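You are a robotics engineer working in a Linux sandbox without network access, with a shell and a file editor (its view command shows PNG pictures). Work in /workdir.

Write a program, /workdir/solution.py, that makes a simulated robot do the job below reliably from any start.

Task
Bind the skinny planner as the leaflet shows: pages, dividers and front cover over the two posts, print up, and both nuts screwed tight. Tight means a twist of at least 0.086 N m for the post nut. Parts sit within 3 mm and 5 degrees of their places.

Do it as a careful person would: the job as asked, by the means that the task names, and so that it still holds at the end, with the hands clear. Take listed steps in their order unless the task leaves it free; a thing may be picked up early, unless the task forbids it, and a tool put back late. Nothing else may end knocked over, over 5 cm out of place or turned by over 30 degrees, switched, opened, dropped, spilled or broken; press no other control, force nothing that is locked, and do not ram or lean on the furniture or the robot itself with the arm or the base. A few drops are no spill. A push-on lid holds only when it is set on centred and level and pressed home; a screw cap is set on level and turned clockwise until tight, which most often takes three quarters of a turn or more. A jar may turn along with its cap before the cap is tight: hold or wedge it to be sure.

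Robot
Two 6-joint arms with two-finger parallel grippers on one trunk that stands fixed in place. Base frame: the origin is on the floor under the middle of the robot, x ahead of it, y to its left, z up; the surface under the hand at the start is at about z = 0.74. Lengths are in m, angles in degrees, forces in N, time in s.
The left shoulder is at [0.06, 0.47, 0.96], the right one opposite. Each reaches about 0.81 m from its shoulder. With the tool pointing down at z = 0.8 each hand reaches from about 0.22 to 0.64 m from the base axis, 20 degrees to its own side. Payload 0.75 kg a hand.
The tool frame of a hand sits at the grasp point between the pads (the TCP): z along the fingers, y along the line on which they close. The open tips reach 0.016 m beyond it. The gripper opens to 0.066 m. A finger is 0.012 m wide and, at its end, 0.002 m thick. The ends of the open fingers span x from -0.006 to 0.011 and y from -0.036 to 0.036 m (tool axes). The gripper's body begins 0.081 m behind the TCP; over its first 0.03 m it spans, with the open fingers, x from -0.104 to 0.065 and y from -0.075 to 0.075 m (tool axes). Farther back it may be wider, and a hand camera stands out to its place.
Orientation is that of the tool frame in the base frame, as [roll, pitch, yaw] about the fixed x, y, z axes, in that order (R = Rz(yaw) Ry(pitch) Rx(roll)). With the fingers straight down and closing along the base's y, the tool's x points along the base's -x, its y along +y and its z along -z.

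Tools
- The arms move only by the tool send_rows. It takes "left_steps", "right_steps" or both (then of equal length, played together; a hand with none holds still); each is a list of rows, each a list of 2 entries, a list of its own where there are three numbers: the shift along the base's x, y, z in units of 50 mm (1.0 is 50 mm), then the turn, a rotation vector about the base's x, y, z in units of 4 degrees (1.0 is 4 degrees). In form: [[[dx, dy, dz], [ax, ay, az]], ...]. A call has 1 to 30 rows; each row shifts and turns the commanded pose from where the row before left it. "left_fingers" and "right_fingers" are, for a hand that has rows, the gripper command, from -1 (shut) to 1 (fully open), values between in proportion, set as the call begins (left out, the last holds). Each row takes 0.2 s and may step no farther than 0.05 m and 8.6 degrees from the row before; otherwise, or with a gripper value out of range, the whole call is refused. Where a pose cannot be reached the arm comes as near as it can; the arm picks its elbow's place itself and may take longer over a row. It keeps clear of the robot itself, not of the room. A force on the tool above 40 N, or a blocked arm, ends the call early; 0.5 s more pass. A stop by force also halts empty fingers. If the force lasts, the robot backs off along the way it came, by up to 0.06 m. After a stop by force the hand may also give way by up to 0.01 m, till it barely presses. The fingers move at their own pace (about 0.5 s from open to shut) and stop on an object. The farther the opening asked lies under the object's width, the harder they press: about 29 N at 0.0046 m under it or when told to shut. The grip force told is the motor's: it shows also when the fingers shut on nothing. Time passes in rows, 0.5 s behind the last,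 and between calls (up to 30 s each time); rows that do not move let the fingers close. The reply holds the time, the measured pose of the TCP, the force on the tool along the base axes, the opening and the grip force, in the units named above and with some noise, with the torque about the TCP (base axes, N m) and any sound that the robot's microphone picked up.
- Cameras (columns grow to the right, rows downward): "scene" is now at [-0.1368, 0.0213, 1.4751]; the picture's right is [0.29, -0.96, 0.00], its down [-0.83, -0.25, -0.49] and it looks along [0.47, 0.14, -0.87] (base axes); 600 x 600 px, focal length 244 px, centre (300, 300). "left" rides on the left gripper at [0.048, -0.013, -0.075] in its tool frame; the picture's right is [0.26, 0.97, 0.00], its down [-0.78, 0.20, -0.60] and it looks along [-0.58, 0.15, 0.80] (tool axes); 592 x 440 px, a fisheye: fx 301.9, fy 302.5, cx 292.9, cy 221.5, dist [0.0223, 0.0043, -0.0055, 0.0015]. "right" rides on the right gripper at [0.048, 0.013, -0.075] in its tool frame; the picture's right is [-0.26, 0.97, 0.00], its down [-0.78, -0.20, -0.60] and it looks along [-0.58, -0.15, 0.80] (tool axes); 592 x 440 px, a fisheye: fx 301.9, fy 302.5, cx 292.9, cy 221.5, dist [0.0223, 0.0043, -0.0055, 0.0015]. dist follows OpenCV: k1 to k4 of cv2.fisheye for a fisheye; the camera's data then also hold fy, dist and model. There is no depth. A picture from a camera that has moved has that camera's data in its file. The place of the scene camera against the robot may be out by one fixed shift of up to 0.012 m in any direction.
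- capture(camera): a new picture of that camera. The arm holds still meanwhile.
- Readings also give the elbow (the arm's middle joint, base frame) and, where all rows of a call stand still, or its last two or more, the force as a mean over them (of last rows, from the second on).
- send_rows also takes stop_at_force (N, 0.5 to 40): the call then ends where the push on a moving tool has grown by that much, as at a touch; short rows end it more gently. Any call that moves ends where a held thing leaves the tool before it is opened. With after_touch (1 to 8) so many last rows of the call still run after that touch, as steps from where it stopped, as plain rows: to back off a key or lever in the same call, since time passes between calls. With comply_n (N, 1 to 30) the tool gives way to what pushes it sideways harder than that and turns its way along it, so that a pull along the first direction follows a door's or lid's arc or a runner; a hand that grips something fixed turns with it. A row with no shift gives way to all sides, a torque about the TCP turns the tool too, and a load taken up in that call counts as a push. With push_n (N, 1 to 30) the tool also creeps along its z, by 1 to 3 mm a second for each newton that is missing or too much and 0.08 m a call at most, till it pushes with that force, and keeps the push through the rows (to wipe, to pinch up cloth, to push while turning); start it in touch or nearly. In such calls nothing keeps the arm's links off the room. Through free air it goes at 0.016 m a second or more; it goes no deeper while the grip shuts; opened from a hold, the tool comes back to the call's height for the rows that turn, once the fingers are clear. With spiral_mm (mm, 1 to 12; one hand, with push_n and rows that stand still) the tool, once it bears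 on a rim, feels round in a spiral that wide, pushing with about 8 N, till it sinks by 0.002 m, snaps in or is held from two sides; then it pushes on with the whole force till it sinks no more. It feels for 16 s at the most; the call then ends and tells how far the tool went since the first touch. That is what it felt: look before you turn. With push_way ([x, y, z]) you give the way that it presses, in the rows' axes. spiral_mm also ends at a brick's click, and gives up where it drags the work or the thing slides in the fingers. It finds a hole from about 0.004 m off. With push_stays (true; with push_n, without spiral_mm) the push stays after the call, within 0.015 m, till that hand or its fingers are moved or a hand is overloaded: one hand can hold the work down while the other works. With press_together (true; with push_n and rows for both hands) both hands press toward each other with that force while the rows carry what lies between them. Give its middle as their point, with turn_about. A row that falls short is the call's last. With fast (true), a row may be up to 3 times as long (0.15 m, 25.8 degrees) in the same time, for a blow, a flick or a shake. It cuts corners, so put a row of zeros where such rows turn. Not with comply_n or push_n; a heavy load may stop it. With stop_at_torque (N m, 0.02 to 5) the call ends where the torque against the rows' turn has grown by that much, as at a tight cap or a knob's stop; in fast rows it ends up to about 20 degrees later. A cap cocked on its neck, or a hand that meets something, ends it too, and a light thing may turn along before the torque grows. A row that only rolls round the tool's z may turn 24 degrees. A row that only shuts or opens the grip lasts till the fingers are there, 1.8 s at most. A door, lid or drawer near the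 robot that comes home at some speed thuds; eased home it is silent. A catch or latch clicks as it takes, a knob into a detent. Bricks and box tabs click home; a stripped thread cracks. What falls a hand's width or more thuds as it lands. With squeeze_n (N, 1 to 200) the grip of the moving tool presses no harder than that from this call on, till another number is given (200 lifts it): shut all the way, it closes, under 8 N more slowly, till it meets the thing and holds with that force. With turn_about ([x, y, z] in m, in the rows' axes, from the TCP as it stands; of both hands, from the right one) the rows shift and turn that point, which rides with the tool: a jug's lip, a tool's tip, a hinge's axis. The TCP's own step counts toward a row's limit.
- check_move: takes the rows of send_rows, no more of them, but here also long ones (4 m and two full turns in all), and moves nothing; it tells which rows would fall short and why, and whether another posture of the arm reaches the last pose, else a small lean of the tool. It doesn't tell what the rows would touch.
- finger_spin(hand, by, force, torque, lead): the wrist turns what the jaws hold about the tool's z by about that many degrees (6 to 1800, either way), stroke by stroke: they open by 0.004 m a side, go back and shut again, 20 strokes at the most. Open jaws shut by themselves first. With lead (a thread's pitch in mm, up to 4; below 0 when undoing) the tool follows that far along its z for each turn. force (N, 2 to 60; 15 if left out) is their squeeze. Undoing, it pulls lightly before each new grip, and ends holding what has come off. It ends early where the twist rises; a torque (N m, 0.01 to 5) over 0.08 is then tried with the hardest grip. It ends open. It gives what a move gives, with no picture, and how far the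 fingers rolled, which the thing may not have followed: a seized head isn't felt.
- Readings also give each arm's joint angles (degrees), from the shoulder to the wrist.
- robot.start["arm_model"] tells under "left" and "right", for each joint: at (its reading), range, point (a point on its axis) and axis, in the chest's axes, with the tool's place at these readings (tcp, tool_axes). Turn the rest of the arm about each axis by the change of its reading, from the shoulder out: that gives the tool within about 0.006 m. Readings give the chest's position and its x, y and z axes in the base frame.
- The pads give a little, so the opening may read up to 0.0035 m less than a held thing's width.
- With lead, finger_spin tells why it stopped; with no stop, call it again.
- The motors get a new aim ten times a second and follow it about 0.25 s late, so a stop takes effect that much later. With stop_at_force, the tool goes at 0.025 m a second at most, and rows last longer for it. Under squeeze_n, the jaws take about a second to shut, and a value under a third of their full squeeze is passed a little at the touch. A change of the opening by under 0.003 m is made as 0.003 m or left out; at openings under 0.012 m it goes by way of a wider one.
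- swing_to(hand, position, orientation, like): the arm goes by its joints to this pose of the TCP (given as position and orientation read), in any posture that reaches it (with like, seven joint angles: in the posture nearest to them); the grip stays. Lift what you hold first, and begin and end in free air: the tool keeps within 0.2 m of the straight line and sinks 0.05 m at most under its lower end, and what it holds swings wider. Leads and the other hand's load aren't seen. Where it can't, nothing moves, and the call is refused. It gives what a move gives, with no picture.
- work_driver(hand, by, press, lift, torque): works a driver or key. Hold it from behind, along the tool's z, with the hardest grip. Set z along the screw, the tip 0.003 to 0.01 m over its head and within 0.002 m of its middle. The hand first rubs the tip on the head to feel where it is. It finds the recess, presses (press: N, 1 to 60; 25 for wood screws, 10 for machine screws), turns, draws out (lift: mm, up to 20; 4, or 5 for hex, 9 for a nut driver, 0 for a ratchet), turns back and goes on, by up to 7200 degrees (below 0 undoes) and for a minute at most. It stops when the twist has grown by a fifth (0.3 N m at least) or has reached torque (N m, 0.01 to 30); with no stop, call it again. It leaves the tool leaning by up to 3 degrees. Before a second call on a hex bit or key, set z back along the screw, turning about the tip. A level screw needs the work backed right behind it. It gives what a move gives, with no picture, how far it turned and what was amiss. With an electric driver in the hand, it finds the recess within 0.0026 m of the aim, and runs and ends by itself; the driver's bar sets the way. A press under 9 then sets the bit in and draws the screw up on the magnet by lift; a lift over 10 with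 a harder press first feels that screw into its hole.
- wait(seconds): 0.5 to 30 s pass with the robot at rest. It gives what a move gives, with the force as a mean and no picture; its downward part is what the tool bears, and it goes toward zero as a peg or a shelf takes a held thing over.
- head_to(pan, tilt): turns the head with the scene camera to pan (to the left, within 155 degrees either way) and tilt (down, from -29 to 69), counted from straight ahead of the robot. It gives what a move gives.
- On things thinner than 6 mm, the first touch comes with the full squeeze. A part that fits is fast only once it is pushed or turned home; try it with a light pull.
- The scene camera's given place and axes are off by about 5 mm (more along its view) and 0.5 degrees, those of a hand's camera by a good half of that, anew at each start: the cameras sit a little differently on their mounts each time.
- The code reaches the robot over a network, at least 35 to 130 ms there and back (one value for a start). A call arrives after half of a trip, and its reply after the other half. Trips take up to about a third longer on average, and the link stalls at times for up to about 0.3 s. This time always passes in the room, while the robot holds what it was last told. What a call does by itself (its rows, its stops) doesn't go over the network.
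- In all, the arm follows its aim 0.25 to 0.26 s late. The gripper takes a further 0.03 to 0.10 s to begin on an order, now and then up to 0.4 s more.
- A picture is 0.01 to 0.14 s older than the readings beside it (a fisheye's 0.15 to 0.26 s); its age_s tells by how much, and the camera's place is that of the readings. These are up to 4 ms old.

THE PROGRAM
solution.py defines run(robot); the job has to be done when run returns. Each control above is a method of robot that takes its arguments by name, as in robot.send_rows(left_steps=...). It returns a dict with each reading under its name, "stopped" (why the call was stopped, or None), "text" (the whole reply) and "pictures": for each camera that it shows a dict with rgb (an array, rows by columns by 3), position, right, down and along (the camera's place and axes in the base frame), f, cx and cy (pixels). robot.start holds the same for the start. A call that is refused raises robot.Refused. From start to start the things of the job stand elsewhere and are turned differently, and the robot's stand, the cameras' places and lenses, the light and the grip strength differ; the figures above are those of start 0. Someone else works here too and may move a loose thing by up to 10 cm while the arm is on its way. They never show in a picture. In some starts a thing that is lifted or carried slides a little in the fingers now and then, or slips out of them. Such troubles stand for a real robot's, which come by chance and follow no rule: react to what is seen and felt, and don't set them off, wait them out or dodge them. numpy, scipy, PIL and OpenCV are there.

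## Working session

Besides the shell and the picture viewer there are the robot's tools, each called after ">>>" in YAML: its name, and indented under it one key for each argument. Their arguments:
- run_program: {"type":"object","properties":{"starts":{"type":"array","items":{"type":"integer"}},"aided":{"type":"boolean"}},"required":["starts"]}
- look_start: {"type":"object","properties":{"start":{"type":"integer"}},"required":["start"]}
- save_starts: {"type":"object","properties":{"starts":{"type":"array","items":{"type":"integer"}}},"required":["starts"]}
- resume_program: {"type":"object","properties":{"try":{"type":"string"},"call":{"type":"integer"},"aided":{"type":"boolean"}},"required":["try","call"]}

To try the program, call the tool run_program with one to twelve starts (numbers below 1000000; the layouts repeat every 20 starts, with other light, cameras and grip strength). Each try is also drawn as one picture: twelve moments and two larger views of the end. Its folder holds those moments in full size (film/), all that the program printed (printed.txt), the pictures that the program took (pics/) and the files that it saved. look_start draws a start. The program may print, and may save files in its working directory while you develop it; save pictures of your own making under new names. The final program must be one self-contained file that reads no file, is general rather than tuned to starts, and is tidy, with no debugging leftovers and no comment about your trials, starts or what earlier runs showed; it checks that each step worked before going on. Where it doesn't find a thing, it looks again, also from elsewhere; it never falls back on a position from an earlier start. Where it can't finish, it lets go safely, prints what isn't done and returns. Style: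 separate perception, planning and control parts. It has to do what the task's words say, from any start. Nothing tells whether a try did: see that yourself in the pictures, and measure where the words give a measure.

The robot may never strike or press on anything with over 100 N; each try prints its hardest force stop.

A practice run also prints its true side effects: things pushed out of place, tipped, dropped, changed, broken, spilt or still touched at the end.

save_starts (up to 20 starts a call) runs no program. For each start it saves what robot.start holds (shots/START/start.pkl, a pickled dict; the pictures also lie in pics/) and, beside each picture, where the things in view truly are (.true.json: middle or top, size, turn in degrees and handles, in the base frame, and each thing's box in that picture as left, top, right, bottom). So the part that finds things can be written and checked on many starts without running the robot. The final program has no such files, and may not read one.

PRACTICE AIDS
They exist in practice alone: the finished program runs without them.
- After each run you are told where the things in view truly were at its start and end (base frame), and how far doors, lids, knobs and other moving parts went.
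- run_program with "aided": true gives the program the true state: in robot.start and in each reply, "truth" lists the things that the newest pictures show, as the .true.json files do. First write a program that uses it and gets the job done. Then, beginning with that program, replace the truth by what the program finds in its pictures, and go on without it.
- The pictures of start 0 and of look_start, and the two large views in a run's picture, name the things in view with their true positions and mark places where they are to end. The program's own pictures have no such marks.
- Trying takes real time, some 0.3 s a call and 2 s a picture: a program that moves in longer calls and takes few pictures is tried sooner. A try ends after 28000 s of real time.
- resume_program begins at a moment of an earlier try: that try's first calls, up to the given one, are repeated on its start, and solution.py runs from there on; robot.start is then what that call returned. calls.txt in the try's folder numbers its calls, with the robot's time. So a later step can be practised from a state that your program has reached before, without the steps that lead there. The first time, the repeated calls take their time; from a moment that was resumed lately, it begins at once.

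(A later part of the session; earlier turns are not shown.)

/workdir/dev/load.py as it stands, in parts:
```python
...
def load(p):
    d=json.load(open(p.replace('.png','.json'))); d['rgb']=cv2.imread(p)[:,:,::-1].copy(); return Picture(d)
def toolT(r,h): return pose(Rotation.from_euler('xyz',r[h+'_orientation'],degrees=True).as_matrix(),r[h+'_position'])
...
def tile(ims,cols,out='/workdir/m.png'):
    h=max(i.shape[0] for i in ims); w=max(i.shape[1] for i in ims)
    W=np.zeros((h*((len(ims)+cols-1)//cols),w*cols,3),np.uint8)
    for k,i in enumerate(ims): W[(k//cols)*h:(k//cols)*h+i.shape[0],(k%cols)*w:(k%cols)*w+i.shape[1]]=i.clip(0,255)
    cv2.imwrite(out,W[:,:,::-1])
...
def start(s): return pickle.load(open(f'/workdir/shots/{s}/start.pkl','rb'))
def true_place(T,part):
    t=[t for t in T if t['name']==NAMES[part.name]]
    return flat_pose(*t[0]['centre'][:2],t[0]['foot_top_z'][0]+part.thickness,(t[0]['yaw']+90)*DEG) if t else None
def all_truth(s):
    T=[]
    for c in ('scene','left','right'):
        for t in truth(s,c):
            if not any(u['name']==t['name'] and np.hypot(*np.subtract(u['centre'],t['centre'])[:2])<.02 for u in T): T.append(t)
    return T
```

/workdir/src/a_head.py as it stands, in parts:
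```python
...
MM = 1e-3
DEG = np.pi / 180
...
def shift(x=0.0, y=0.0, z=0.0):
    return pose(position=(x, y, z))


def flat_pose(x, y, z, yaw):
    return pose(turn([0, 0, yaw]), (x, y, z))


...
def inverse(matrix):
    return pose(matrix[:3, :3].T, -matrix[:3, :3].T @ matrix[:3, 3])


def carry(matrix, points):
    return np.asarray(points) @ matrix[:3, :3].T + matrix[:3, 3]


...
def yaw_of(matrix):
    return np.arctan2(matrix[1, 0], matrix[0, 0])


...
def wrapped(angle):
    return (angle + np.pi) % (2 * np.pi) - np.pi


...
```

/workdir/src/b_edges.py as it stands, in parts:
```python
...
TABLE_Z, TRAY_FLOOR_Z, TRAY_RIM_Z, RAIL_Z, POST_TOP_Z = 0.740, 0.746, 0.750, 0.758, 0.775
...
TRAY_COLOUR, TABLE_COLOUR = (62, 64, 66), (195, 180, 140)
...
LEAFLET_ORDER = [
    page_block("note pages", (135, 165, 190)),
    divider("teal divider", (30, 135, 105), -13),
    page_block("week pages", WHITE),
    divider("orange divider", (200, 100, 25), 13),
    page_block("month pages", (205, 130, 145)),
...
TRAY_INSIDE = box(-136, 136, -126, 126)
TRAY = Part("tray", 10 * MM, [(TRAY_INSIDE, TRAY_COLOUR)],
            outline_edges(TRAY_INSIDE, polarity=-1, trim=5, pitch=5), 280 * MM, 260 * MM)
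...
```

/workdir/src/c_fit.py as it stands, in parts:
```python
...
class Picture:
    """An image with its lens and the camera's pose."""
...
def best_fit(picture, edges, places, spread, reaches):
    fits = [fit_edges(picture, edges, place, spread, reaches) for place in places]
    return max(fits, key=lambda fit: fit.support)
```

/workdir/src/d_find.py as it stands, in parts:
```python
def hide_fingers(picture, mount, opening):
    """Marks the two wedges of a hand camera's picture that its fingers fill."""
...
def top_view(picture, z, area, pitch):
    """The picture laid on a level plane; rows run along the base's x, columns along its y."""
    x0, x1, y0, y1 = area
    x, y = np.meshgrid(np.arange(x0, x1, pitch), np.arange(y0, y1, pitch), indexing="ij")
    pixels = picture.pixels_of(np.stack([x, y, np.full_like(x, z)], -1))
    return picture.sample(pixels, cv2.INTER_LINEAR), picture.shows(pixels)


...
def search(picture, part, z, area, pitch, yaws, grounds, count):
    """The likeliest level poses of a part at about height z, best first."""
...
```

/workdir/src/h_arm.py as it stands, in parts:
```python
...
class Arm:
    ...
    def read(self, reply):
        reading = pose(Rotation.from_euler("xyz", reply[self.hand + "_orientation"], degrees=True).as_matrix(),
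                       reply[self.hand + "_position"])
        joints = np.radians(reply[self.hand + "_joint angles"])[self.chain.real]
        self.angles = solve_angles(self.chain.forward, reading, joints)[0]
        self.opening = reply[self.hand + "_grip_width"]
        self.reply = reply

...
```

```bash
cd /workdir && cat dev/lab.py
```

```text
import pickle,time
np.set_printoptions(precision=2,suppress=True,linewidth=200)
NAMES={'back cover':'back cover','note pages':'note page block','teal divider':'teal tab divider','week pages':'week page block','orange divider':'orange tab divider','month pages':'month page block','front cover':'striped front cover'}
U=np.r_[[1e3]*3,[1/DEG]*3]
def show(T): return '%s %s'%(np.round(T[:3,3]*1e3,1),np.round(Rotation.from_matrix(T[:3,:3]).as_euler('xyz',degrees=True),2))
def truth_place(reply,part):
    t=[t for t in reply['truth'] if t['name']==NAMES[part.name]][0]
    return flat_pose(*t['centre'][:2],t['foot_top_z'][0]+part.thickness,(t['yaw']+90)*DEG)

def at_z(T,z):
    T=T.copy(); T[2,3]=z; return T
def travel(arm,goal,z=.83,**k):
    T=arm.tool; z=max(z,goal[2,3])
    arm.move(*([at_z(T,z)] if T[2,3]<z-.01 else []),at_z(goal,z),goal,**k)
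def report(arm,goal,tag=''):
    r=arm.reply
    print('%-10s t=%.1f'%(tag,r['time']),'err',difference(arm.tool,goal)*U,'F',r[arm.hand+'_wrist_force'],'w',arm.opening,r[arm.hand+'_gripper_force'],r['stopped'] or '',[l for l in r['text'].split('\n') if not l.startswith(('left','right','chest','head','time','truth'))])
def sight(arm,pic,part,guess,wide=True):
    cands=[guess]
    if wide:
        x,y=guess[:2,3]
        cands+=[p for _,p in search(pic,pic.pose,part,guess[2,3],(x-.1,x+.1,y-.1,y+.1),.002,yaw_of(guess)+np.arange(-8,9,4)*DEG,count=1)]
    fits=[fit_edges(pic,part.edges,inverse(pic.pose)@c,[5*MM]*3+[2*DEG]*3,(12,8,5,3,2,2)) for c in cands]
    f=max(fits,key=lambda f:f.support); print('   sight',part.name,'%.2f %.2f'%(f.support,f.visible),show(pic.pose@f.pose))
    return f
def calibrate(arm,part,guess):
    lm=Landmark(guess,guess[2,3],.5*MM)
    for k,(dx,dy,z) in enumerate([(-.03,-.03,.82),(.02,.03,.80),(0,0,.79)]):
        travel(arm,at_z(lm.place@shift(dx,dy)@DOWN,z),z=.80,rest=3)
        pic=arm.look()
        if k==0:
            arm.model.mount,s=fit_mount(pic,arm.model.mount,arm.opening); print('mount',show(arm.model.mount),s); pic.pose=arm.model.camera(arm.angles)
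        f=sight(arm,pic,part,lm.place); arm.model.learn(lm,arm.angles,f); print('   errors',arm.model.errors[:6]/DEG,show(lm.place))
    return lm
def observe(arm,part,guess,hs=.5*MM,wide=True):
    travel(arm,guess@shift(0,0,.04)@DOWN,rest=3)
    f=sight(arm,arm.look(),part,guess,wide)
    lm=Landmark(levelled(arm.model.camera(arm.angles)@f.pose),guess[2,3],hs); arm.model.learn(lm,arm.angles,f)
    return lm
def held(arm,part,grip):
    pic=arm.look(); C=arm.model.camera_in_tool()
    f=max([fit_edges(pic,part.edges,inverse(C)@shift(dx,0,0)@inverse(grip),[3*MM]*3+[2*DEG]*3,(12,8,5,3,2,2)) for dx in (0,.003,-.003)],key=lambda f:f.support)
    g=inverse(C@f.pose); print('   held','%.2f %.2f'%(f.support,f.visible),show(g@DOWN)); return g
def pick(arm,part,place,below=2*MM,squeeze=15):
    grip=shift(0,0,TIP_DEPTH-part.thickness-below)@DOWN
    arm.move(place@shift(0,0,.012)@grip,pace=.008); report(arm,place@shift(0,0,.012)@grip,'above')
    arm.move(place@grip,pace=.003,rest=1); report(arm,place@grip,'down')
    grip=inverse(place)@arm.tool
    arm.grip(0,squeeze); report(arm,place@grip,'shut')
    arm.move(at_z(arm.tool,arm.tool[2,3]+.03),pace=.01,rest=2)
    return held(arm,part,grip)
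def insert(arm,part,grip,base,top,off=(0,0),tol=.45*MM):
    """base: posts' frame at post top; top: z of the stack's top"""
    at=base@shift(off[0],off[1],part.thickness)
    q=arm.model.reach(at@grip); dz=arm.model.forward(q)[1][2,1]
    hover=lambda h:q+np.eye(6)[1]*h/dz
    def miss():
        a=arm.angles.copy(); a[1]+=((at@grip)[2,3]-arm.tool[2,3])/dz
        return (carry(arm.model.tool(a)@inverse(grip),POSTS)-carry(at,POSTS))
    travel(arm,at@shift(0,0,.025)@grip)
    for k in range(10):
        arm.run_up(hover(7*MM if k==0 else 3*MM),1 if k<2 else .5)
        m=miss(); h=(arm.tool[2,3]-(at@grip)[2,3])
        print('   settle',k,m[:,:2].ravel()*1e3,'h %.1f'%(h*1e3),(arm.angles-hover(7*MM if k==0 else 3*MM))/DEG)
        if np.linalg.norm(m[:,:2],axis=1).max()<tol and h>.7*MM: break
    a0=arm.angles.copy()
    arm.follow([a0+np.eye(6)[1]*(-(h+5*MM)*s)/dz for s in np.linspace(.2,1,5)],2,0)
    report(arm,at@grip,'pushed'); print('   joints moved',(arm.angles-a0)/DEG)
    g2=held(arm,part,grip)
    end=at_z(at,top+part.thickness)@grip
    arm.move(end,pace=.003,rest=2,trust=0); report(arm,end,'bottom')
    g2=held(arm,part,grip)
    arm.grip(FULL_OPENING)
    arm.move(at_z(arm.tool,.80),pace=.008,rest=3)
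def post_edges(eye,R=2.55,r=1.6,ch=1.8):
    edges=[]
    for post in POSTS:
        away=(post-eye)[:2]/eye[2]; bearing=np.arctan2(away[1],away[0])
        for a in bearing+np.linspace(-80,80,13)*DEG:
            out=np.array([np.cos(a),np.sin(a),0])
            rad,z=max([(R,-ch),(r,0)],key=lambda c:c[0]+c[1]*(away@out[:2]))
            edges.append([*(post+(out*rad+[0,0,z])*MM),-out[1],out[0],0,*out,0,0])
        for a in bearing+np.array([-90,90])*DEG:
            out=np.array([np.cos(a),np.sin(a),0])
            edges+=[[*(post+(out*R+[0,0,z])*MM),0,0,1,*out,0,0] for z in np.linspace(-ch,-7,6)]
    return np.array(edges)
def posts(arm,part,guess):
    travel(arm,guess@shift(0,0,.04)@DOWN,z=.80,rest=3); pic=arm.look()
    f=sight(arm,pic,part,guess,False)
    lm=Landmark(levelled(pic.pose@f.pose),guess[2,3],.5*MM); arm.model.learn(lm,arm.angles,f)
    cam=arm.model.camera(arm.angles); W=levelled(cam@f.pose); W[2,3]+=.775-guess[2,3]
    T=inverse(cam)@W; E=post_edges(inverse(T)[:3,3])
    g=max([fit_edges(pic,E,T@shift(dx,dy),[1*MM,1*MM,.05*MM,1e-4,1e-4,1*DEG],(3,2,2)) for dx,dy in [(0,0),(.0006,0),(-.0006,0),(0,.0006),(0,-.0006)]],key=lambda f:f.support)
    print('   posts %.2f'%g.support,(carry(inverse(T)@g.pose,POSTS)-POSTS)[:,:2].ravel()*1e3,show(cam@g.pose))
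    return levelled(cam@g.pose)
NUT=Part('nut',10*MM,[],np.vstack([circle_edges(0,0,7.5,0,36),circle_edges(0,0,2.75,-1,14)]))
def nut_sight(pic,guess,r=.02,zs=.5*MM):
    x,y,z=guess[:3,3]; im,sh=top_view(pic,pic.pose,z,(x-r,x+r,y-r,y+r),.0005)
    b=np.log((np.maximum(im[...,0],0)+10)/(np.maximum(im[...,2],0)+10))*sh
    g=np.hypot(*np.meshgrid(np.arange(-24,25),np.arange(-24,25)))*.5
    ring=((g<7)&(g>3)).astype(np.float32); out=((g>8)&(g<12)|(g<2.3)).astype(np.float32)
    s=cv2.filter2D(b.astype(np.float32),-1,ring/ring.sum()-out/out.sum()); i,j=np.unravel_index(s.argmax(),s.shape)
    G=flat_pose(x-r+i*.0005,y-r+j*.0005,z,yaw_of(guess))
    f=fit_edges(pic,NUT.edges,inverse(pic.pose)@G,[2*MM,2*MM,zs,1e-3,1e-3,1e-4],(4,3,2,2))
    print('   nut %.2f %.2f %.2f'%(s.max(),f.support,f.visible),show(G),show(pic.pose@f.pose)); return pic.pose@f.pose
def pick_nut(arm,guess,yaw=0):
    for h in (.05,.035):
        travel(arm,flat_pose(*guess[:3,3],yaw)@shift(0,0,h)@DOWN,z=.80,rest=3)
        guess=levelled(nut_sight(arm.look(),guess))
    place=flat_pose(*guess[:2,3],.756,yaw); grip=shift(.003,0,TIP_DEPTH-.008)@DOWN
    arm.grip(.035)
    arm.move(place@shift(0,0,.012)@grip,pace=.008); report(arm,place@shift(0,0,.012)@grip,'above')
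    arm.move(place@grip,pace=.003,rest=1); report(arm,place@grip,'down')
    arm.grip(0,15); report(arm,place@grip,'shut'); grip=inverse(place)@arm.tool; grip[1,3]=0
    arm.move(at_z(arm.tool,.81),pace=.01,rest=3)
    pic=arm.look(); W=nut_sight(pic,arm.tool@inverse(grip),.006,1*MM)
    g=inverse(pose((arm.tool@inverse(grip))[:3,:3],W[:3,3]))@arm.tool; print('   grip',show(grip@DOWN),show(g@DOWN)); return g
def set_on(arm,at,grip,pts,depth,tol=.45*MM):
    q=arm.model.reach(at@grip); dz=arm.model.forward(q)[1][2,1]
    hover=lambda h:q+np.eye(6)[1]*h/dz
    def miss():
        a=arm.angles.copy(); a[1]+=((at@grip)[2,3]-arm.tool[2,3])/dz
        return (carry(arm.model.tool(a)@inverse(grip),pts)-carry(at,pts))
    travel(arm,at@shift(0,0,.025)@grip,z=.82)
    for k in range(14):
        arm.run_up(hover(7*MM if k==0 else 3*MM),[1,.6,.4][min(k,2)])
        m=miss(); h=(arm.tool[2,3]-(at@grip)[2,3])
        print('   settle',k,m[:,:2].ravel()*1e3,'h %.1f'%(h*1e3),(arm.angles-hover(7*MM if k==0 else 3*MM))/DEG)
        if np.linalg.norm(m[:,:2],axis=1).max()<tol and h>.7*MM: break
    a0=arm.angles.copy()
    arm.follow([a0+np.eye(6)[1]*(-(h+depth)*s)/dz for s in np.linspace(.2,1,5)],2,0)
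    report(arm,at@grip,'pushed'); print('   joints moved',(arm.angles-a0)/DEG)
ArmModel.SPREAD[12:15]=1*MM
NUT_OUT=circle_edges(0,0,7.3,0,60,wall=10*MM)
def precise(arm,goal,tol=.6*MM,ztol=1*MM):
    q=arm.model.reach(goal)
    for k in range(10):
        arm.run_up(q,[1,.6,.4][min(k,2)]); e=difference(arm.tool,goal); print('   precise',k,e*U)
        if np.linalg.norm(e[:2])<tol and abs(e[2])<ztol: break
def held_nut(arm,grip):
    pic=arm.look(); C=arm.model.camera_in_tool()
    f=fit_edges(pic,NUT_OUT,inverse(C)@inverse(grip),[1*MM,1*MM,.3*MM,1e-3,1e-3,1e-4],(6,4,3,2,2))
    g=inverse(C@f.pose); print('   held nut %.2f %.2f'%(f.support,f.visible),show(grip@DOWN),show(g@DOWN)); return g
def tell(arm,ref,tag):
    report(arm,ref,tag); print('      torque',arm.reply['left_wrist_torque'],'j6 %.1f lag %.2f'%(arm.angles[5]/DEG,(arm.aim-arm.angles)[5]/DEG))
    r=arm.robot.capture(camera='left'); print('      ',[(t['name'],t['centre'],t['yaw'],t['tilt']) for t in r.get('truth',[]) if ('nut' in t['name'] and t['centre'][1]>.1) or 'back' in t['name']])
def spin(arm,by,rest=2,**k):
    aim=arm.aim.copy(); n=int(abs(by)/(20*DEG))+1
    return arm.send([aim+np.eye(6)[5]*by*min(s,n)/n for s in range(1,n+1+rest)],**k)
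```

```bash
cd /workdir && cat dev/x8.py && cat dev/load.py dev/build.py dev/rec.py dev/t_far.py dev/mont.py
```

```text
KJ=np.array([200,200,200,40,40,40.])
def push(arm,F): return -F*arm.chain.forward(arm.angles)[1][2]/KJ
def brief(arm,ref,tag,truth=True):
    r=arm.reply; s='%-9s t=%.0f'%(tag,r['time'])+' %s F %s Tz %.2f w %.4f j6 %.1f %s'%(np.round(difference(arm.tool,ref)*U,1)[:5],r.get('left_mean force',r['left_wrist_force']),r['left_wrist_torque'][2],arm.opening,arm.angles[5]/DEG,(r['stopped'] or '')[:18])
    if truth: s+=str([(t['centre'],t['yaw'],t['tilt']) for t in arm.robot.capture(camera='left').get('truth',[]) if ('nut' in t['name'] and t['centre'][1]>.1) or 'back' in t['name']])
    print(s)
def run(robot):
    L=Arm(robot,'left'); st=robot.start; e=np.eye(6)[5]
    lm=calibrate(L,BACK_COVER,truth_place(st,BACK_COVER))
    t=[t for t in st['truth'] if 'nut' in t['name'] and t['centre'][1]>.2][0]
    off=lm.place[:3,3]-truth_place(st,BACK_COVER)[:3,3]
    guess=flat_pose(t['centre'][0]+off[0],t['centre'][1]+off[1],.756,0)
    travel(L,flat_pose(*guess[:3,3],0)@shift(0,0,.04)@DOWN,z=.80,rest=3)
    guess=levelled(nut_sight(L.look(),guess))
    place=flat_pose(*guess[:2,3],.756,0); grip=shift(0,0,TIP_DEPTH-.007)@DOWN
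    L.grip(.035); L.move(place@shift(0,0,.012)@grip,pace=.008)
    precise(L,place@grip,1.2*MM); grip=inverse(place)@L.tool
    L.grip(0,200); grip[1,3]=0
    L.move(at_z(L.tool,.81),pace=.01)
    yaw=100*DEG
    at=lm.place@shift(*POSTS[0]); at=flat_pose(*at[:2,3],.785,yaw)
    travel(L,at@shift(.0,0,.03)@grip,z=.81,rest=3); pic=L.look()
    f=sight(L,pic,BACK_COVER,lm.place,False); L.model.learn(lm,L.angles,f)
    grip=held_nut(L,grip)
    at=lm.place@shift(*POSTS[0]); at=flat_pose(*at[:2,3],.785,yaw)
    set_on(L,at,grip,np.array([[0,0,-.010]]),5*MM,tol=.5*MM); ref=at@grip; brief(L,ref,'set')
    top=pose(at[:3,:3],L.tool[:3,3]-[0,0,0])@DOWN; top[2,3]=.781+TIP_DEPTH-.0065
    total=0; F=10; stops=0
    for k in range(16):
        q=L.model.reach(shift(0,0,-min(total/360*.7,4.2)*MM)@top); base=q+L.bias
        if k: L.send([L.aim]*1+[base+(L.aim-base)[5]*e*(1-s/12) for s in range(0,13)],left_fingers=-.25); L.bias+=.3*(q-L.angles)*[1,1,1,1,1,0]; brief(L,ref,'back',False)
        L.send([base]*2+[base+push(L,F)]*3,left_fingers=-1.); brief(L,ref,'press %.0f'%F,False)
        F=np.clip(F+.6*(11-L.reply['left_mean force'][2]),5,18)
        slow=total>5.2*360; by=min(270,5.25*360-total) if not slow else 120; n=int(by/(5 if slow else 22.5)+.99); a=L.angles[5]; aim=L.aim.copy()
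        tq=[.06,.09,.09,.12,.15,.15][min(stops,5)] if slow else .09
        ok=L.send([aim-e*by*DEG*s/n for s in range(1,n+1)]+[aim-e*by*DEG]*2,stop_at_torque=tq)
        total+=(a-L.angles[5])/DEG; brief(L,ref,'turn %.0f %.0f tq%.2f'%(total,(a-L.angles[5])/DEG,tq))
        if slow and (not ok or total>6.2*360): stops+=1
        if stops>4: break
        L.send([base+e*(L.angles[5]-q[5])])
    L.grip(.026); brief(L,ref,'open')
import json,glob,pickle,sys,os
for _f in sorted(glob.glob('/workdir/src/*.py')): exec(compile(open(_f).read(),_f,'exec'))
from scipy.optimize import least_squares
np.set_printoptions(precision=2,suppress=True,linewidth=200)
def load(p):
    d=json.load(open(p.replace('.png','.json'))); d['rgb']=cv2.imread(p)[:,:,::-1].copy(); return Picture(d)
def toolT(r,h): return pose(Rotation.from_euler('xyz',r[h+'_orientation'],degrees=True).as_matrix(),r[h+'_position'])
def show(T): return '%s %s'%(np.round(T[:3,3]*1e3,1),np.round(Rotation.from_matrix(T[:3,:3]).as_euler('xyz',degrees=True),2))
def overlay(pic,T,M,im=None,k=2,col=(255,0,0)):
    if im is None: im=cv2.resize(pic.image.clip(0,255).astype(np.uint8),None,fx=k,fy=k,interpolation=cv2.INTER_CUBIC)
    for u in pic.project(carry(T,edge_points(M,T))): cv2.circle(im,tuple(np.round((u+.5)*k-.5).astype(int)),0,col,2)
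    return im
def tile(ims,cols,out='/workdir/m.png'):
    h=max(i.shape[0] for i in ims); w=max(i.shape[1] for i in ims)
    W=np.zeros((h*((len(ims)+cols-1)//cols),w*cols,3),np.uint8)
    for k,i in enumerate(ims): W[(k//cols)*h:(k//cols)*h+i.shape[0],(k%cols)*w:(k%cols)*w+i.shape[1]]=i.clip(0,255)
    cv2.imwrite(out,W[:,:,::-1])
def rect(pic,T,xr,yr,res,z=0):
    X,Y=np.meshgrid(np.arange(xr[0],xr[1],res),np.arange(yr[1],yr[0],-res))
    return pic.sample(pic.project(carry(T,np.stack([X,Y,np.full_like(X,z)],-1)))).clip(0,255).astype(np.uint8)
def readlog(run):
    out=[]
    with open(f'/workdir/runs/{run}/log.pkl','rb') as f:
        while True:
            try: out.append(pickle.load(f))
            except EOFError: return out
NAMES={'back cover':'back cover','note pages':'note page block','teal divider':'teal tab divider','week pages':'week page block','orange divider':'orange tab divider','month pages':'month page block','front cover':'striped front cover'}
def truth(s,cam='scene'): return json.load(open(f'/workdir/shots/{s}/pics/000_{cam}.true.json'))['things']
def start(s): return pickle.load(open(f'/workdir/shots/{s}/start.pkl','rb'))
def true_place(T,part):
    t=[t for t in T if t['name']==NAMES[part.name]]
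    return flat_pose(*t[0]['centre'][:2],t[0]['foot_top_z'][0]+part.thickness,(t[0]['yaw']+90)*DEG) if t else None
def all_truth(s):
    T=[]
    for c in ('scene','left','right'):
        for t in truth(s,c):
            if not any(u['name']==t['name'] and np.hypot(*np.subtract(u['centre'],t['centre'])[:2])<.02 for u in T): T.append(t)
    return T
import sys,glob
s='\n\n'.join(open(f).read().strip('\n')+'\n' for f in sorted(glob.glob('/workdir/src/*.py')))
for f in sys.argv[1:]: s+='\n\n'+open(f).read()
open('/workdir/solution.py','w').write(s); compile(s,'solution.py','exec'); print(len(s.splitlines()),'lines')
import pickle as _pickle
class Recorder:
    def __init__(s,robot):
        s._r=robot; s.start=robot.start; s.Refused=robot.Refused; s._f=open('log.pkl','wb'); s._put(('start',{},robot.start))
    def _put(s,x): _pickle.dump(x,s._f); s._f.flush()
    def __getattr__(s,name):
        def call(**k):
            try: r=getattr(s._r,name)(**k)
            except s.Refused as e: s._put((name,k,'Refused '+str(e))); raise
            s._put((name,k,r)); return r
        return call
_run=run
def run(robot): _run(Recorder(robot))
exec(open('/workdir/dev/load.py').read())
import time
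for s in map(int,sys.argv[1:]):
    d=start(s); T=all_truth(s)
    for cam in ('scene','left','right'):
        pic=Picture(d['pictures'][cam]); t=time.time(); o=''
        if cam!='scene': hide_fingers(pic,inverse(toolT(d,cam))@pic.pose,.066)
        for part in [BACK_COVER]+LEAFLET_ORDER:
            P=true_place(T,part); f=spot_sheets(pic,part,P[2,3])
            o+='|%-9s'%' '.join('%.0f%s'%(np.linalg.norm((p-P)[:2,3])*1e3,'f' if abs(wrapped(yaw_of(p)-yaw_of(P)))>.5 else '') for p in f)
        N=np.array([t_['centre'][:2] for t_ in T if 'nut' in t_['name']]); TR=np.array([t_['centre'][:2] for t_ in T if 'tray' in t_['name']])
        o+=' nuts %s'%[int(np.linalg.norm(N-p[:2,3],axis=1).min()*1e3) for p in spot_nuts(pic,.756)]
        o+=' trays %s'%[int(np.linalg.norm(TR-p[:2,3],axis=1).min()*1e3) for p in spot_trays(pic)]
        print('%2d %-5s'%(s,cam),o,'%.0fs'%(time.time()-t),flush=True)
import sys,glob
from PIL import Image, ImageDraw
def mont(files,out='m.png',cols=3,scale=1.0,crop=None):
    ims=[Image.open(f).convert('RGB') for f in files]
    if crop: ims=[i.crop(crop) for i in ims]
    w,h=max(i.width for i in ims),max(i.height for i in ims); w=int(w*scale);h=int(h*scale)
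    W=Image.new('RGB',(cols*w,((len(ims)+cols-1)//cols)*h))
    for k,(i,f) in enumerate(zip(ims,files)):
        i=i.resize((int(i.width*scale),int(i.height*scale)),Image.LANCZOS); ImageDraw.Draw(i).text((3,3),f.split('/')[-1],fill=(255,255,0))
        W.paste(i,((k%cols)*w,(k//cols)*h))
    W.save(out)
if __name__=='__main__':
    d=sys.argv[1]; cols=int(sys.argv[2]); sc=float(sys.argv[3])
    fs=[glob.glob(f'{d}/pics/{int(n):03d}_*.png')[0] for n in sys.argv[4:]]
    mont(fs,'/workdir/m.png',cols,sc)
```

View /workdir/start0/pics/000_scene.png

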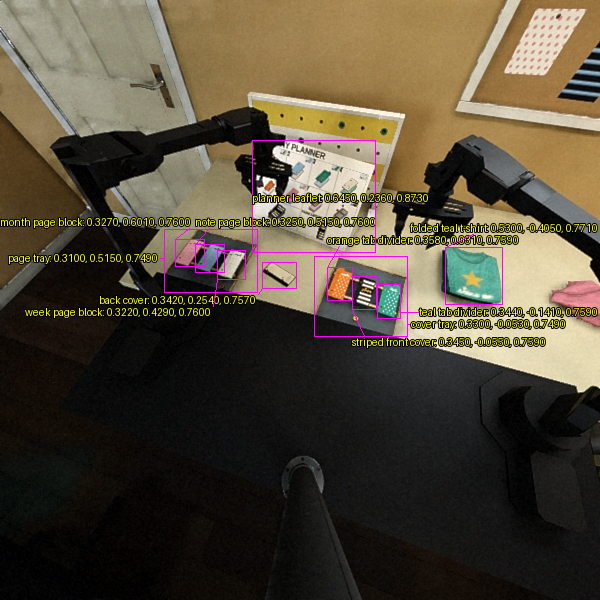

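```bash
cd /workdir && cat > dev/lay.py <<'EOF'
exec(open('/workdir/dev/load.py').read())
for s in range(20):
    T=all_truth(s); o='%2d '%s
    def f(t): return '(%3d,%4d,%4d)'%(t['centre'][0]*1e3,t['centre'][1]*1e3,t['yaw'])
    for nm in ('back cover','page tray','cover tray'):
        t=[t for t in T if t['name']==nm]; o+=nm[:5]+(f(t[0]) if t else '-')+' '
    o+=' nuts '+' '.join('(%d,%d)'%(t['centre'][0]*1e3,t['centre'][1]*1e3) for t in T if 'nut' in t['name'])
    ps=[(true_place(T,p),p.name) for p in LEAFLET_ORDER]
    o+=' '+' '.join('%s%d/%d'%(n[0],P[1,3]*1e3,yaw_of(P)/DEG) for P,n in sorted(ps,key=lambda x:-x[0][1,3]))
    print(o)
print([ (t['name'],t['size']) for t in all_truth(0)])
EOF
python dev/lay.py; cat dev/an11.py | head -60
```

```text
 0 back (342, 254, -20) page (310, 515, -92) cover(330, -53, -95)  nuts (227,422) (241,-46) m601/-2 n515/-2 w429/-2 o31/-5 f-55/-5 t-141/-5
 1 back (439, 240, 125) page (372, 573, -97) cover(360, -38, -87)  nuts (286,523) (287,-33) m657/-7 n571/-7 w486/-7 o49/3 f-37/3 t-123/3
 2 back (419, 195,-165) page (311, 486, -88) cover(345, -58, -93)  nuts (241,453) (255,-53) m573/2 n487/2 w401/2 o26/-3 f-59/-3 t-145/-3
 3 back (391, 192,-122) page - cover(380, -80, -82)  nuts (294,419) (291,-93) m576/-1 n490/-1 w404/-1 o8/8 f-78/8 t-163/8
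 4 back (448, 162,-100) page (382, 430, -88) cover(369,-126, -83)  nuts (282,386) (279,-137) m516/2 n430/2 w344/2 o-39/7 f-125/7 t-210/7
 5 back (461, 265,  32) page (425, 489, -90) cover(413, -64, -95)  nuts (335,489) (324,-57) m575/0 n489/0 w403/0 o20/-5 f-65/-5 t-151/-5
 6 back (334, 305, -89) page (337, 597, -82) cover(337, -18, -88)  nuts (249,570) (264,-38) m684/8 n599/8 w514/8 o68/2 f-18/2 t-104/2
 7 back (446, 244,-100) page (395, 509, -87) cover(373,  31, -95)  nuts (313,419) (283,39) m595/3 n509/3 w424/3 o114/-5 f29/-5 t-57/-5
 8 back (350, 260, -73) page (338, 491, -89) cover(335, -10, -94)  nuts (252,397) (246,-3) m577/1 n491/1 w405/1 o74/-4 f-11/-4 t-97/-4
 9 back (380, 185,-117) page (376, 454, -90) cover(390, -21, -90)  nuts (271,420) (300,-20) m540/0 n454/0 w368/0 o65/0 f-21/0 t-107/0
10 back (379, 146, 172) page - cover(391,-174, -83)  nuts (310,418) (302,-185) m536/8 n451/8 w366/8 o-86/7 f-172/7 t-257/7
11 back (309, 190,  97) page - cover(327,-128, -95)  nuts (277,339) (238,-120) m531/3 n445/3 w359/3 o-44/-5 f-129/-5 t-215/-5
12 back (406, 178, -63) page (362, 410, -91) cover(399, -89, -93)  nuts (290,400) (309,-84) m496/-1 n410/-1 w324/-1 o-4/-3 f-89/-3 t-176/-3
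13 back (404, 140,-134) page - cover(382,-108, -87)  nuts (317,379) (293,-113) m494/1 n408/1 w322/1 o-21/3 f-107/3 t-192/3
14 back (301, 241, -95) page (336, 456, -81) cover(345, -93, -84)  nuts (246,371) (255,-101) m543/9 n458/9 w374/9 o-5/6 f-91/6 t-176/6
15 back (367, 223, -94) page (339, 507, -89) cover(345, -48, -91)  nuts (247,426) (241,-66) m593/1 n507/1 w421/1 o38/-1 f-48/-1 t-134/-1
16 back (418, 218,  32) page (398, 446, -96) cover(370, -45, -94)  nuts (300,386) (280,-39) m530/-6 n445/-6 w359/-6 o39/-4 f-46/-4 t-132/-4
17 back (413, 135,  41) page (443, 389, -98) cover(423,-138, -88)  nuts (354,402) (323,-125) m472/-8 n387/-8 w302/-8 o-52/2 f-138/2 t-224/2
18 back (358, 273, 101) page (329, 524, -95) cover(328,  32, -83)  nuts (251,413) (248,33) m608/-5 n522/-5 w437/-5 o119/7 f33/7 t-51/7
19 back (351, 135, -24) page - cover(405,-104, -92)  nuts (296,519) (315,-101) m584/-10 n500/-10 w415/-10 o-19/-2 f-105/-2 t-191/-2
[('back cover', [0.056, 0.117, 0.035]), ('note page block', [0.056, 0.117, 0.005]), ('teal tab divider', [0.056, 0.128, 0.003]), ('week page block', [0.056, 0.117, 0.005]), ('orange tab divider', [0.056, 0.128, 0.003]), ('month page block', [0.056, 0.117, 0.005]), ('striped front cover', [0.056, 0.117, 0.003]), ('post nut', [0.015, 0.015, 0.01]), ('post nut', [0.015, 0.015, 0.01]), ('planner leaflet', [0.42, 0.193, 0.265]), ('cover tray', [0.26, 0.28, 0.018]), ('page tray', [0.26, 0.28, 0.018]), ('folded teal t-shirt', [0.189, 0.229, 0.021])]
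exec(open('dev/load.py').read())
for s in range(20):
    st=start(s); T=all_truth(s)
    class R: start=st
    L=Arm(R,'left'); Rr=Arm(R,'right')
    B=true_place(T,BACK_COVER); lf=[t for t in T if 'leaflet' in t['name']]
    o='%2d '%s
    if lf:
        F=flat_pose(*lf[0]['centre'],(lf[0]['yaw']+90)*DEG); P=carry(inverse(F),carry(B,POSTS)); o+='leaf %3.0f'%((-.0965+(.866-.74)*.68-P[:,0].max())*1e3)
    else: o+='leaf  ? '
    tr=[t for t in T if t['name']=='cover tray'][0]; TR=flat_pose(*tr['centre'][:2],.761,(tr['yaw']+90)*DEG)
    def lee(A,P,g):
        a=A.model.reach(P@g); return -9 if a is None else A.model.leeway(a)/DEG
    def grips(mx=30): return [(t,f,flat_pose(0,0,0,f*np.pi)@pose(turn([0,t*DEG,0]))@shift(0,0,.006)@DOWN) for t in sorted(range(-mx,mx+1,5),key=abs) for f in (0,1)]
    def route(A,P,Q):
        for t,f,g in grips():
            if min(lee(A,P,g),lee(A,shift(0,0,.05)@P,g),lee(A,Q,g),lee(A,shift(0,0,.05)@Q,g))>5: return '%3d'%abs(t)
        return '  -'
    Bt=shift(0,0,.02)@B
    spots=[TR@shift(-.14+.013,.13-.013)@flat_pose(0,0,0,a*DEG) for a in (45,225)]
    C=carry(inverse(B),carry(spots[0],np.c_[np.array(SHEET)*MM,np.zeros(4)]))
    gap=np.hypot(np.maximum(abs(C[:,0])-.07,0),np.maximum(abs(C[:,1])-.028,0)).min()
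    o+=' gap %3.0f spot %s spot->B %s'%(gap*1e3,np.round(spots[0][:2,3],2),[route(L,p,Bt) for p in spots])
    for part in LEAFLET_ORDER:
        P=true_place(T,part); d=route(L,P,Bt); o+=' | %s %s'%(part.name[:4],d)
        if d!='  0': o+=' R'+''.join(route(Rr,P,p) for p in spots)
    n=[t['centre'] for t in T if 'nut' in t['name']]
    o+=' nuts '+str([round(lee(L,flat_pose(*c,0),shift(0,0,.014)@DOWN)) for c in n])+' Rn %.0f'%lee(Rr,TR@shift(-.14+.035,.13-.035),DOWN)
    print(o)
```

```bash
cd /workdir && ls runs/015* runs/016* | head -40; python - <<'EOF'
exec(open('/workdir/dev/load.py').read())
d=start(0); print(d.keys()); print(d['arm_model']['left']); print(d['text'][:1500])
EOF
```

```text
runs/015_start28:
calls.txt
film
film.png
log.pkl
pics
printed.txt
solution.py

runs/015_start48:
calls.txt
film
film.png
log.pkl
pics
printed.txt
solution.py

runs/015_start68:
calls.txt
film
film.png
log.pkl
pics
printed.txt
solution.py

runs/015_start8:
calls.txt
film
film.png
log.pkl
pics
printed.txt
solution.py

runs/016_start0:
calls.txt
film
film.png
dict_keys(['stopped', 'text', 'time', 'left_position', 'left_orientation', 'left_wrist_force', 'left_wrist_torque', 'left_grip_width', 'left_gripper_force', 'left_joint angles', 'left_elbow', 'right_position', 'right_orientation', 'right_wrist_force', 'right_wrist_torque', 'right_grip_width', 'right_gripper_force', 'right_joint angles', 'right_elbow', 'chest position', 'chest axes', 'head pan, tilt', 'pictures', 'arm_model'])
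{'at': [24.43, 10.55, 0.0, 88.57, -0.02, 82.09, 24.25], 'range': [[-175.0, 175.0], [-104.0, 70.0], [0.0, 0.0], [2.0, 178.0], [-175.0, 175.0], [-105.0, 126.0], [-175.0, 175.0]], 'point': [[0.06, 0.47, -0.048], [0.06, 0.47, 0.0], [0.06, 0.47, 0.0], [0.1633, 0.4231, 0.284], [0.3431, 0.3414, 0.2523], [0.433, 0.3006, 0.2365], [0.431, 0.3015, 0.1318]], 'axis': [[0.0, 0.0, -1.0], [0.4136, 0.9105, 0.0], [0.0, 0.0, 0.0], [0.4136, 0.9105, 0.0], [-0.899, 0.4084, 0.1585], [0.4136, 0.9104, 0.0003], [0.019, -0.009, 0.9998]], 'slides': [False, False, False, False, False, False, False], 'tcp': [0.4293, 0.3024, 0.0368], 'tool_axes': [[-0.9998, 0.0022, 0.0182], [0.0024, 1.0, 0.0089], [-0.0182, 0.009, -0.9998]]}
time: 0.0
left_position: [0.4291, 0.3023, 0.9967]
left_orientation: [179.5, -1.0, 179.9]
left_wrist_force: [-0.7, 0.1, 0.0]
left_wrist_torque: [0.01, -0.03, 0.0]
left_grip_width: 0.066
left_gripper_force: 0.0
left_joint angles: [24.4, 10.6, 0.0, 88.6, 0.0, 82.1, 24.3]
left_elbow: [0.1631, 0.423, 1.244]
right_position: [0.3349, -0.1109, 1.0422]
right_orientation: [-179.0, -0.8, -179.7]
right_wrist_force: [0.4, -0.3, -0.2]
right_wrist_torque: [-0.02, 0.01, 0.0]
right_grip_width: 0.066
right_gripper_force: 0.1
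right_joint angles: [52.6, 19.7, 0.0, 66.5, 0.0, 95.1, 52.2]
right_elbow: [0.156, -0.345, 1.222]
chest position: [0.0, 0.0001, 0.9601]
chest axes: [[1.0, 0.0, 0.0], [0.0, 1.0, 0.0], [0.0, 0.0, 1.0]]
head pan, tilt: [16.9, 60.8]
```

```bash
cd /workdir && cat > dev/t_tray.py <<'EOF'
exec(open('/workdir/dev/load.py').read())
ims=[]
for s in map(int,sys.argv[1:]):
    d=start(s); T=all_truth(s)
    pic=Picture(d['pictures']['scene'])
    area=np.array(WORK_AREA) + [-0.05, 0.05, 0, 0]
    im,sh=top_view(pic,.75,area,.002)
    im=im.clip(0,255).astype(np.uint8).copy()
    places = search(pic, TRAY, TRAY_RIM_Z, area, 5 * MM, np.arange(-40, 41, 4) * DEG, [TABLE_COLOUR], 3)
    for p in places:
        c=carry(p,np.c_[np.array(TRAY_INSIDE)*MM,np.zeros(4)])
        cv2.polylines(im,[np.round(np.c_[(c[:,1]-area[2])/.002,(c[:,0]-area[0])/.002]).astype(np.int32)],True,(255,0,0),1)
    ims.append(im[::-1,::-1])
tile(ims,2)
EOF
python dev/t_tray.py 0 3 6 10 17 19
```

```text
(no output)
```

View /workdir/m.png

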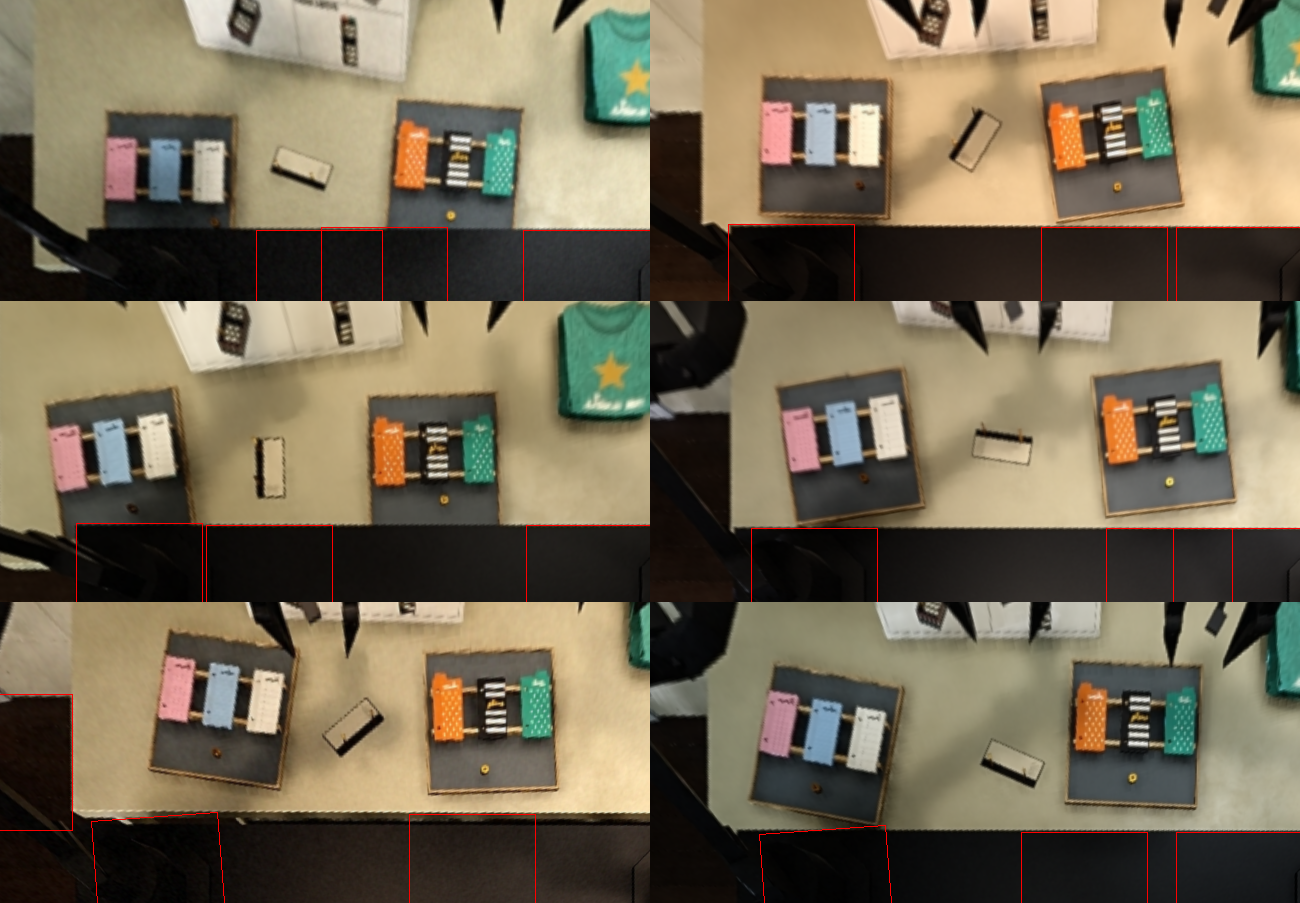

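```bash
cd /workdir && cat > dev/t_tray.py <<'EOF'
exec(open('/workdir/dev/load.py').read())
import time
ims=[]
for s in map(int,sys.argv[1:]):
    d=start(s); T=all_truth(s); o='%2d'%s
    TR=[flat_pose(*t['centre'][:2],.75,(t['yaw']+90)*DEG) for t in T if 'tray' in t['name']]
    for cam in ('scene','left','right'):
        pic=Picture(d['pictures'][cam])
        if cam!='scene': hide_fingers(pic,inverse(toolT(d,cam))@pic.pose,.066)
        area=(.23,.62,-.45,.85)
        places = search(pic, TRAY, TRAY_RIM_Z, area, 5 * MM, np.arange(-40, 41, 4) * DEG, [TABLE_COLOUR], 3)
        o+=' | '+cam
        for p in places:
            f=best_fit(pic, TRAY.edges, [p @ shift(x * MM) for x in (0, -15, 15)],[10 * MM, 10 * MM, 5 * MM, 2 * DEG, 2 * DEG, 4 * DEG], (10, 6, 3, 2))
            t=min(TR,key=lambda t:np.linalg.norm((t-p)[:2,3]))
            o+=' %3.0f>%3.0f/%2.0f s%.2f'%(np.linalg.norm((t-p)[:2,3])*1e3,np.linalg.norm((t-f.place)[:2,3])*1e3,abs(wrapped(yaw_of(t)-yaw_of(f.place)))/DEG,f.support)
    print(o)
EOF
python dev/t_tray.py 0 1 2 3 6 10 14 17 19
```

```text
 0 | scene  46> 41/16 s0.25  69> 67/12 s0.19 336>339/28 s0.11 | left  21> 16/17 s0.16  72> 67/ 4 s0.26 333>343/30 s0.13 | right  71> 69/12 s0.09 420>436/ 6 s0.33  78> 78/38 s0.15
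 1 | scene  64> 73/ 0 s0.50 112>113/34 s0.15 110>113/32 s0.19 | left  23> 13/ 3 s0.61  74> 72/ 2 s0.45 149>165/27 s0.13 | right 414>418/10 s0.44  70> 72/ 2 s0.37 212>212/34 s0.14
 2 | scene  29> 23/12 s0.23  57> 65/ 0 s0.40 366>372/24 s0.09 | left 217>232/ 0 s0.22 215>222/ 3 s0.32  96>104/ 1 s0.26 | right  37> 44/ 3 s0.42 389>401/ 3 s0.33 104>105/42 s0.15
 3 | scene 928>948/ 5 s0.45  57> 63/ 0 s0.49 609>613/ 9 s0.41 | left 910>914/10 s0.56 594>587/35 s0.09 591>598/18 s0.41 | right 308>310/24 s0.51  46> 51/ 0 s0.38 409>417/ 6 s0.22
 6 | scene  61> 70/ 1 s0.40  32> 34/ 3 s0.46 108>106/28 s0.22 | left  97>100/ 1 s0.49  41> 28/ 0 s0.78 134>121/28 s0.09 | right  68> 70/ 2 s0.49 104>106/33 s0.06 107>105/30 s0.16
10 | scene 992>991/ 7 s0.35 1019>1023/16 s0.13 625>627/ 2 s0.41 | left 635>639/ 1 s0.72 685>686/ 2 s0.39 960>960/31 s0.14 | right  71> 74/ 2 s0.36 427>428/48 s0.13 415>415/13 s0.05
14 | scene 102>104/31 s0.12  60> 66/ 0 s0.35  29> 18/ 1 s0.69 | left  82> 71/26 s0.09 212>197/ 3 s0.25 262>254/19 s0.14 | right 382>395/ 3 s0.30  53> 60/ 1 s0.41  66> 64/11 s0.03
17 | scene 452>451/10 s0.40  59> 65/ 0 s0.54 152>160/ 1 s0.43 | left  16> 13/ 1 s0.83 214>215/ 4 s0.48 431>436/13 s0.38 | right  67> 74/ 1 s0.43 188>186/33 s0.16 169>152/ 1 s0.64
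19 | scene 954>963/ 4 s0.30 972>972/41 s0.13 658>662/ 8 s0.38 | left 619>635/10 s0.61 570>571/10 s0.87 176>183/ 1 s0.59 | right  46> 47/ 1 s0.46 165>174/ 1 s0.61 491>491/22 s0.00
```

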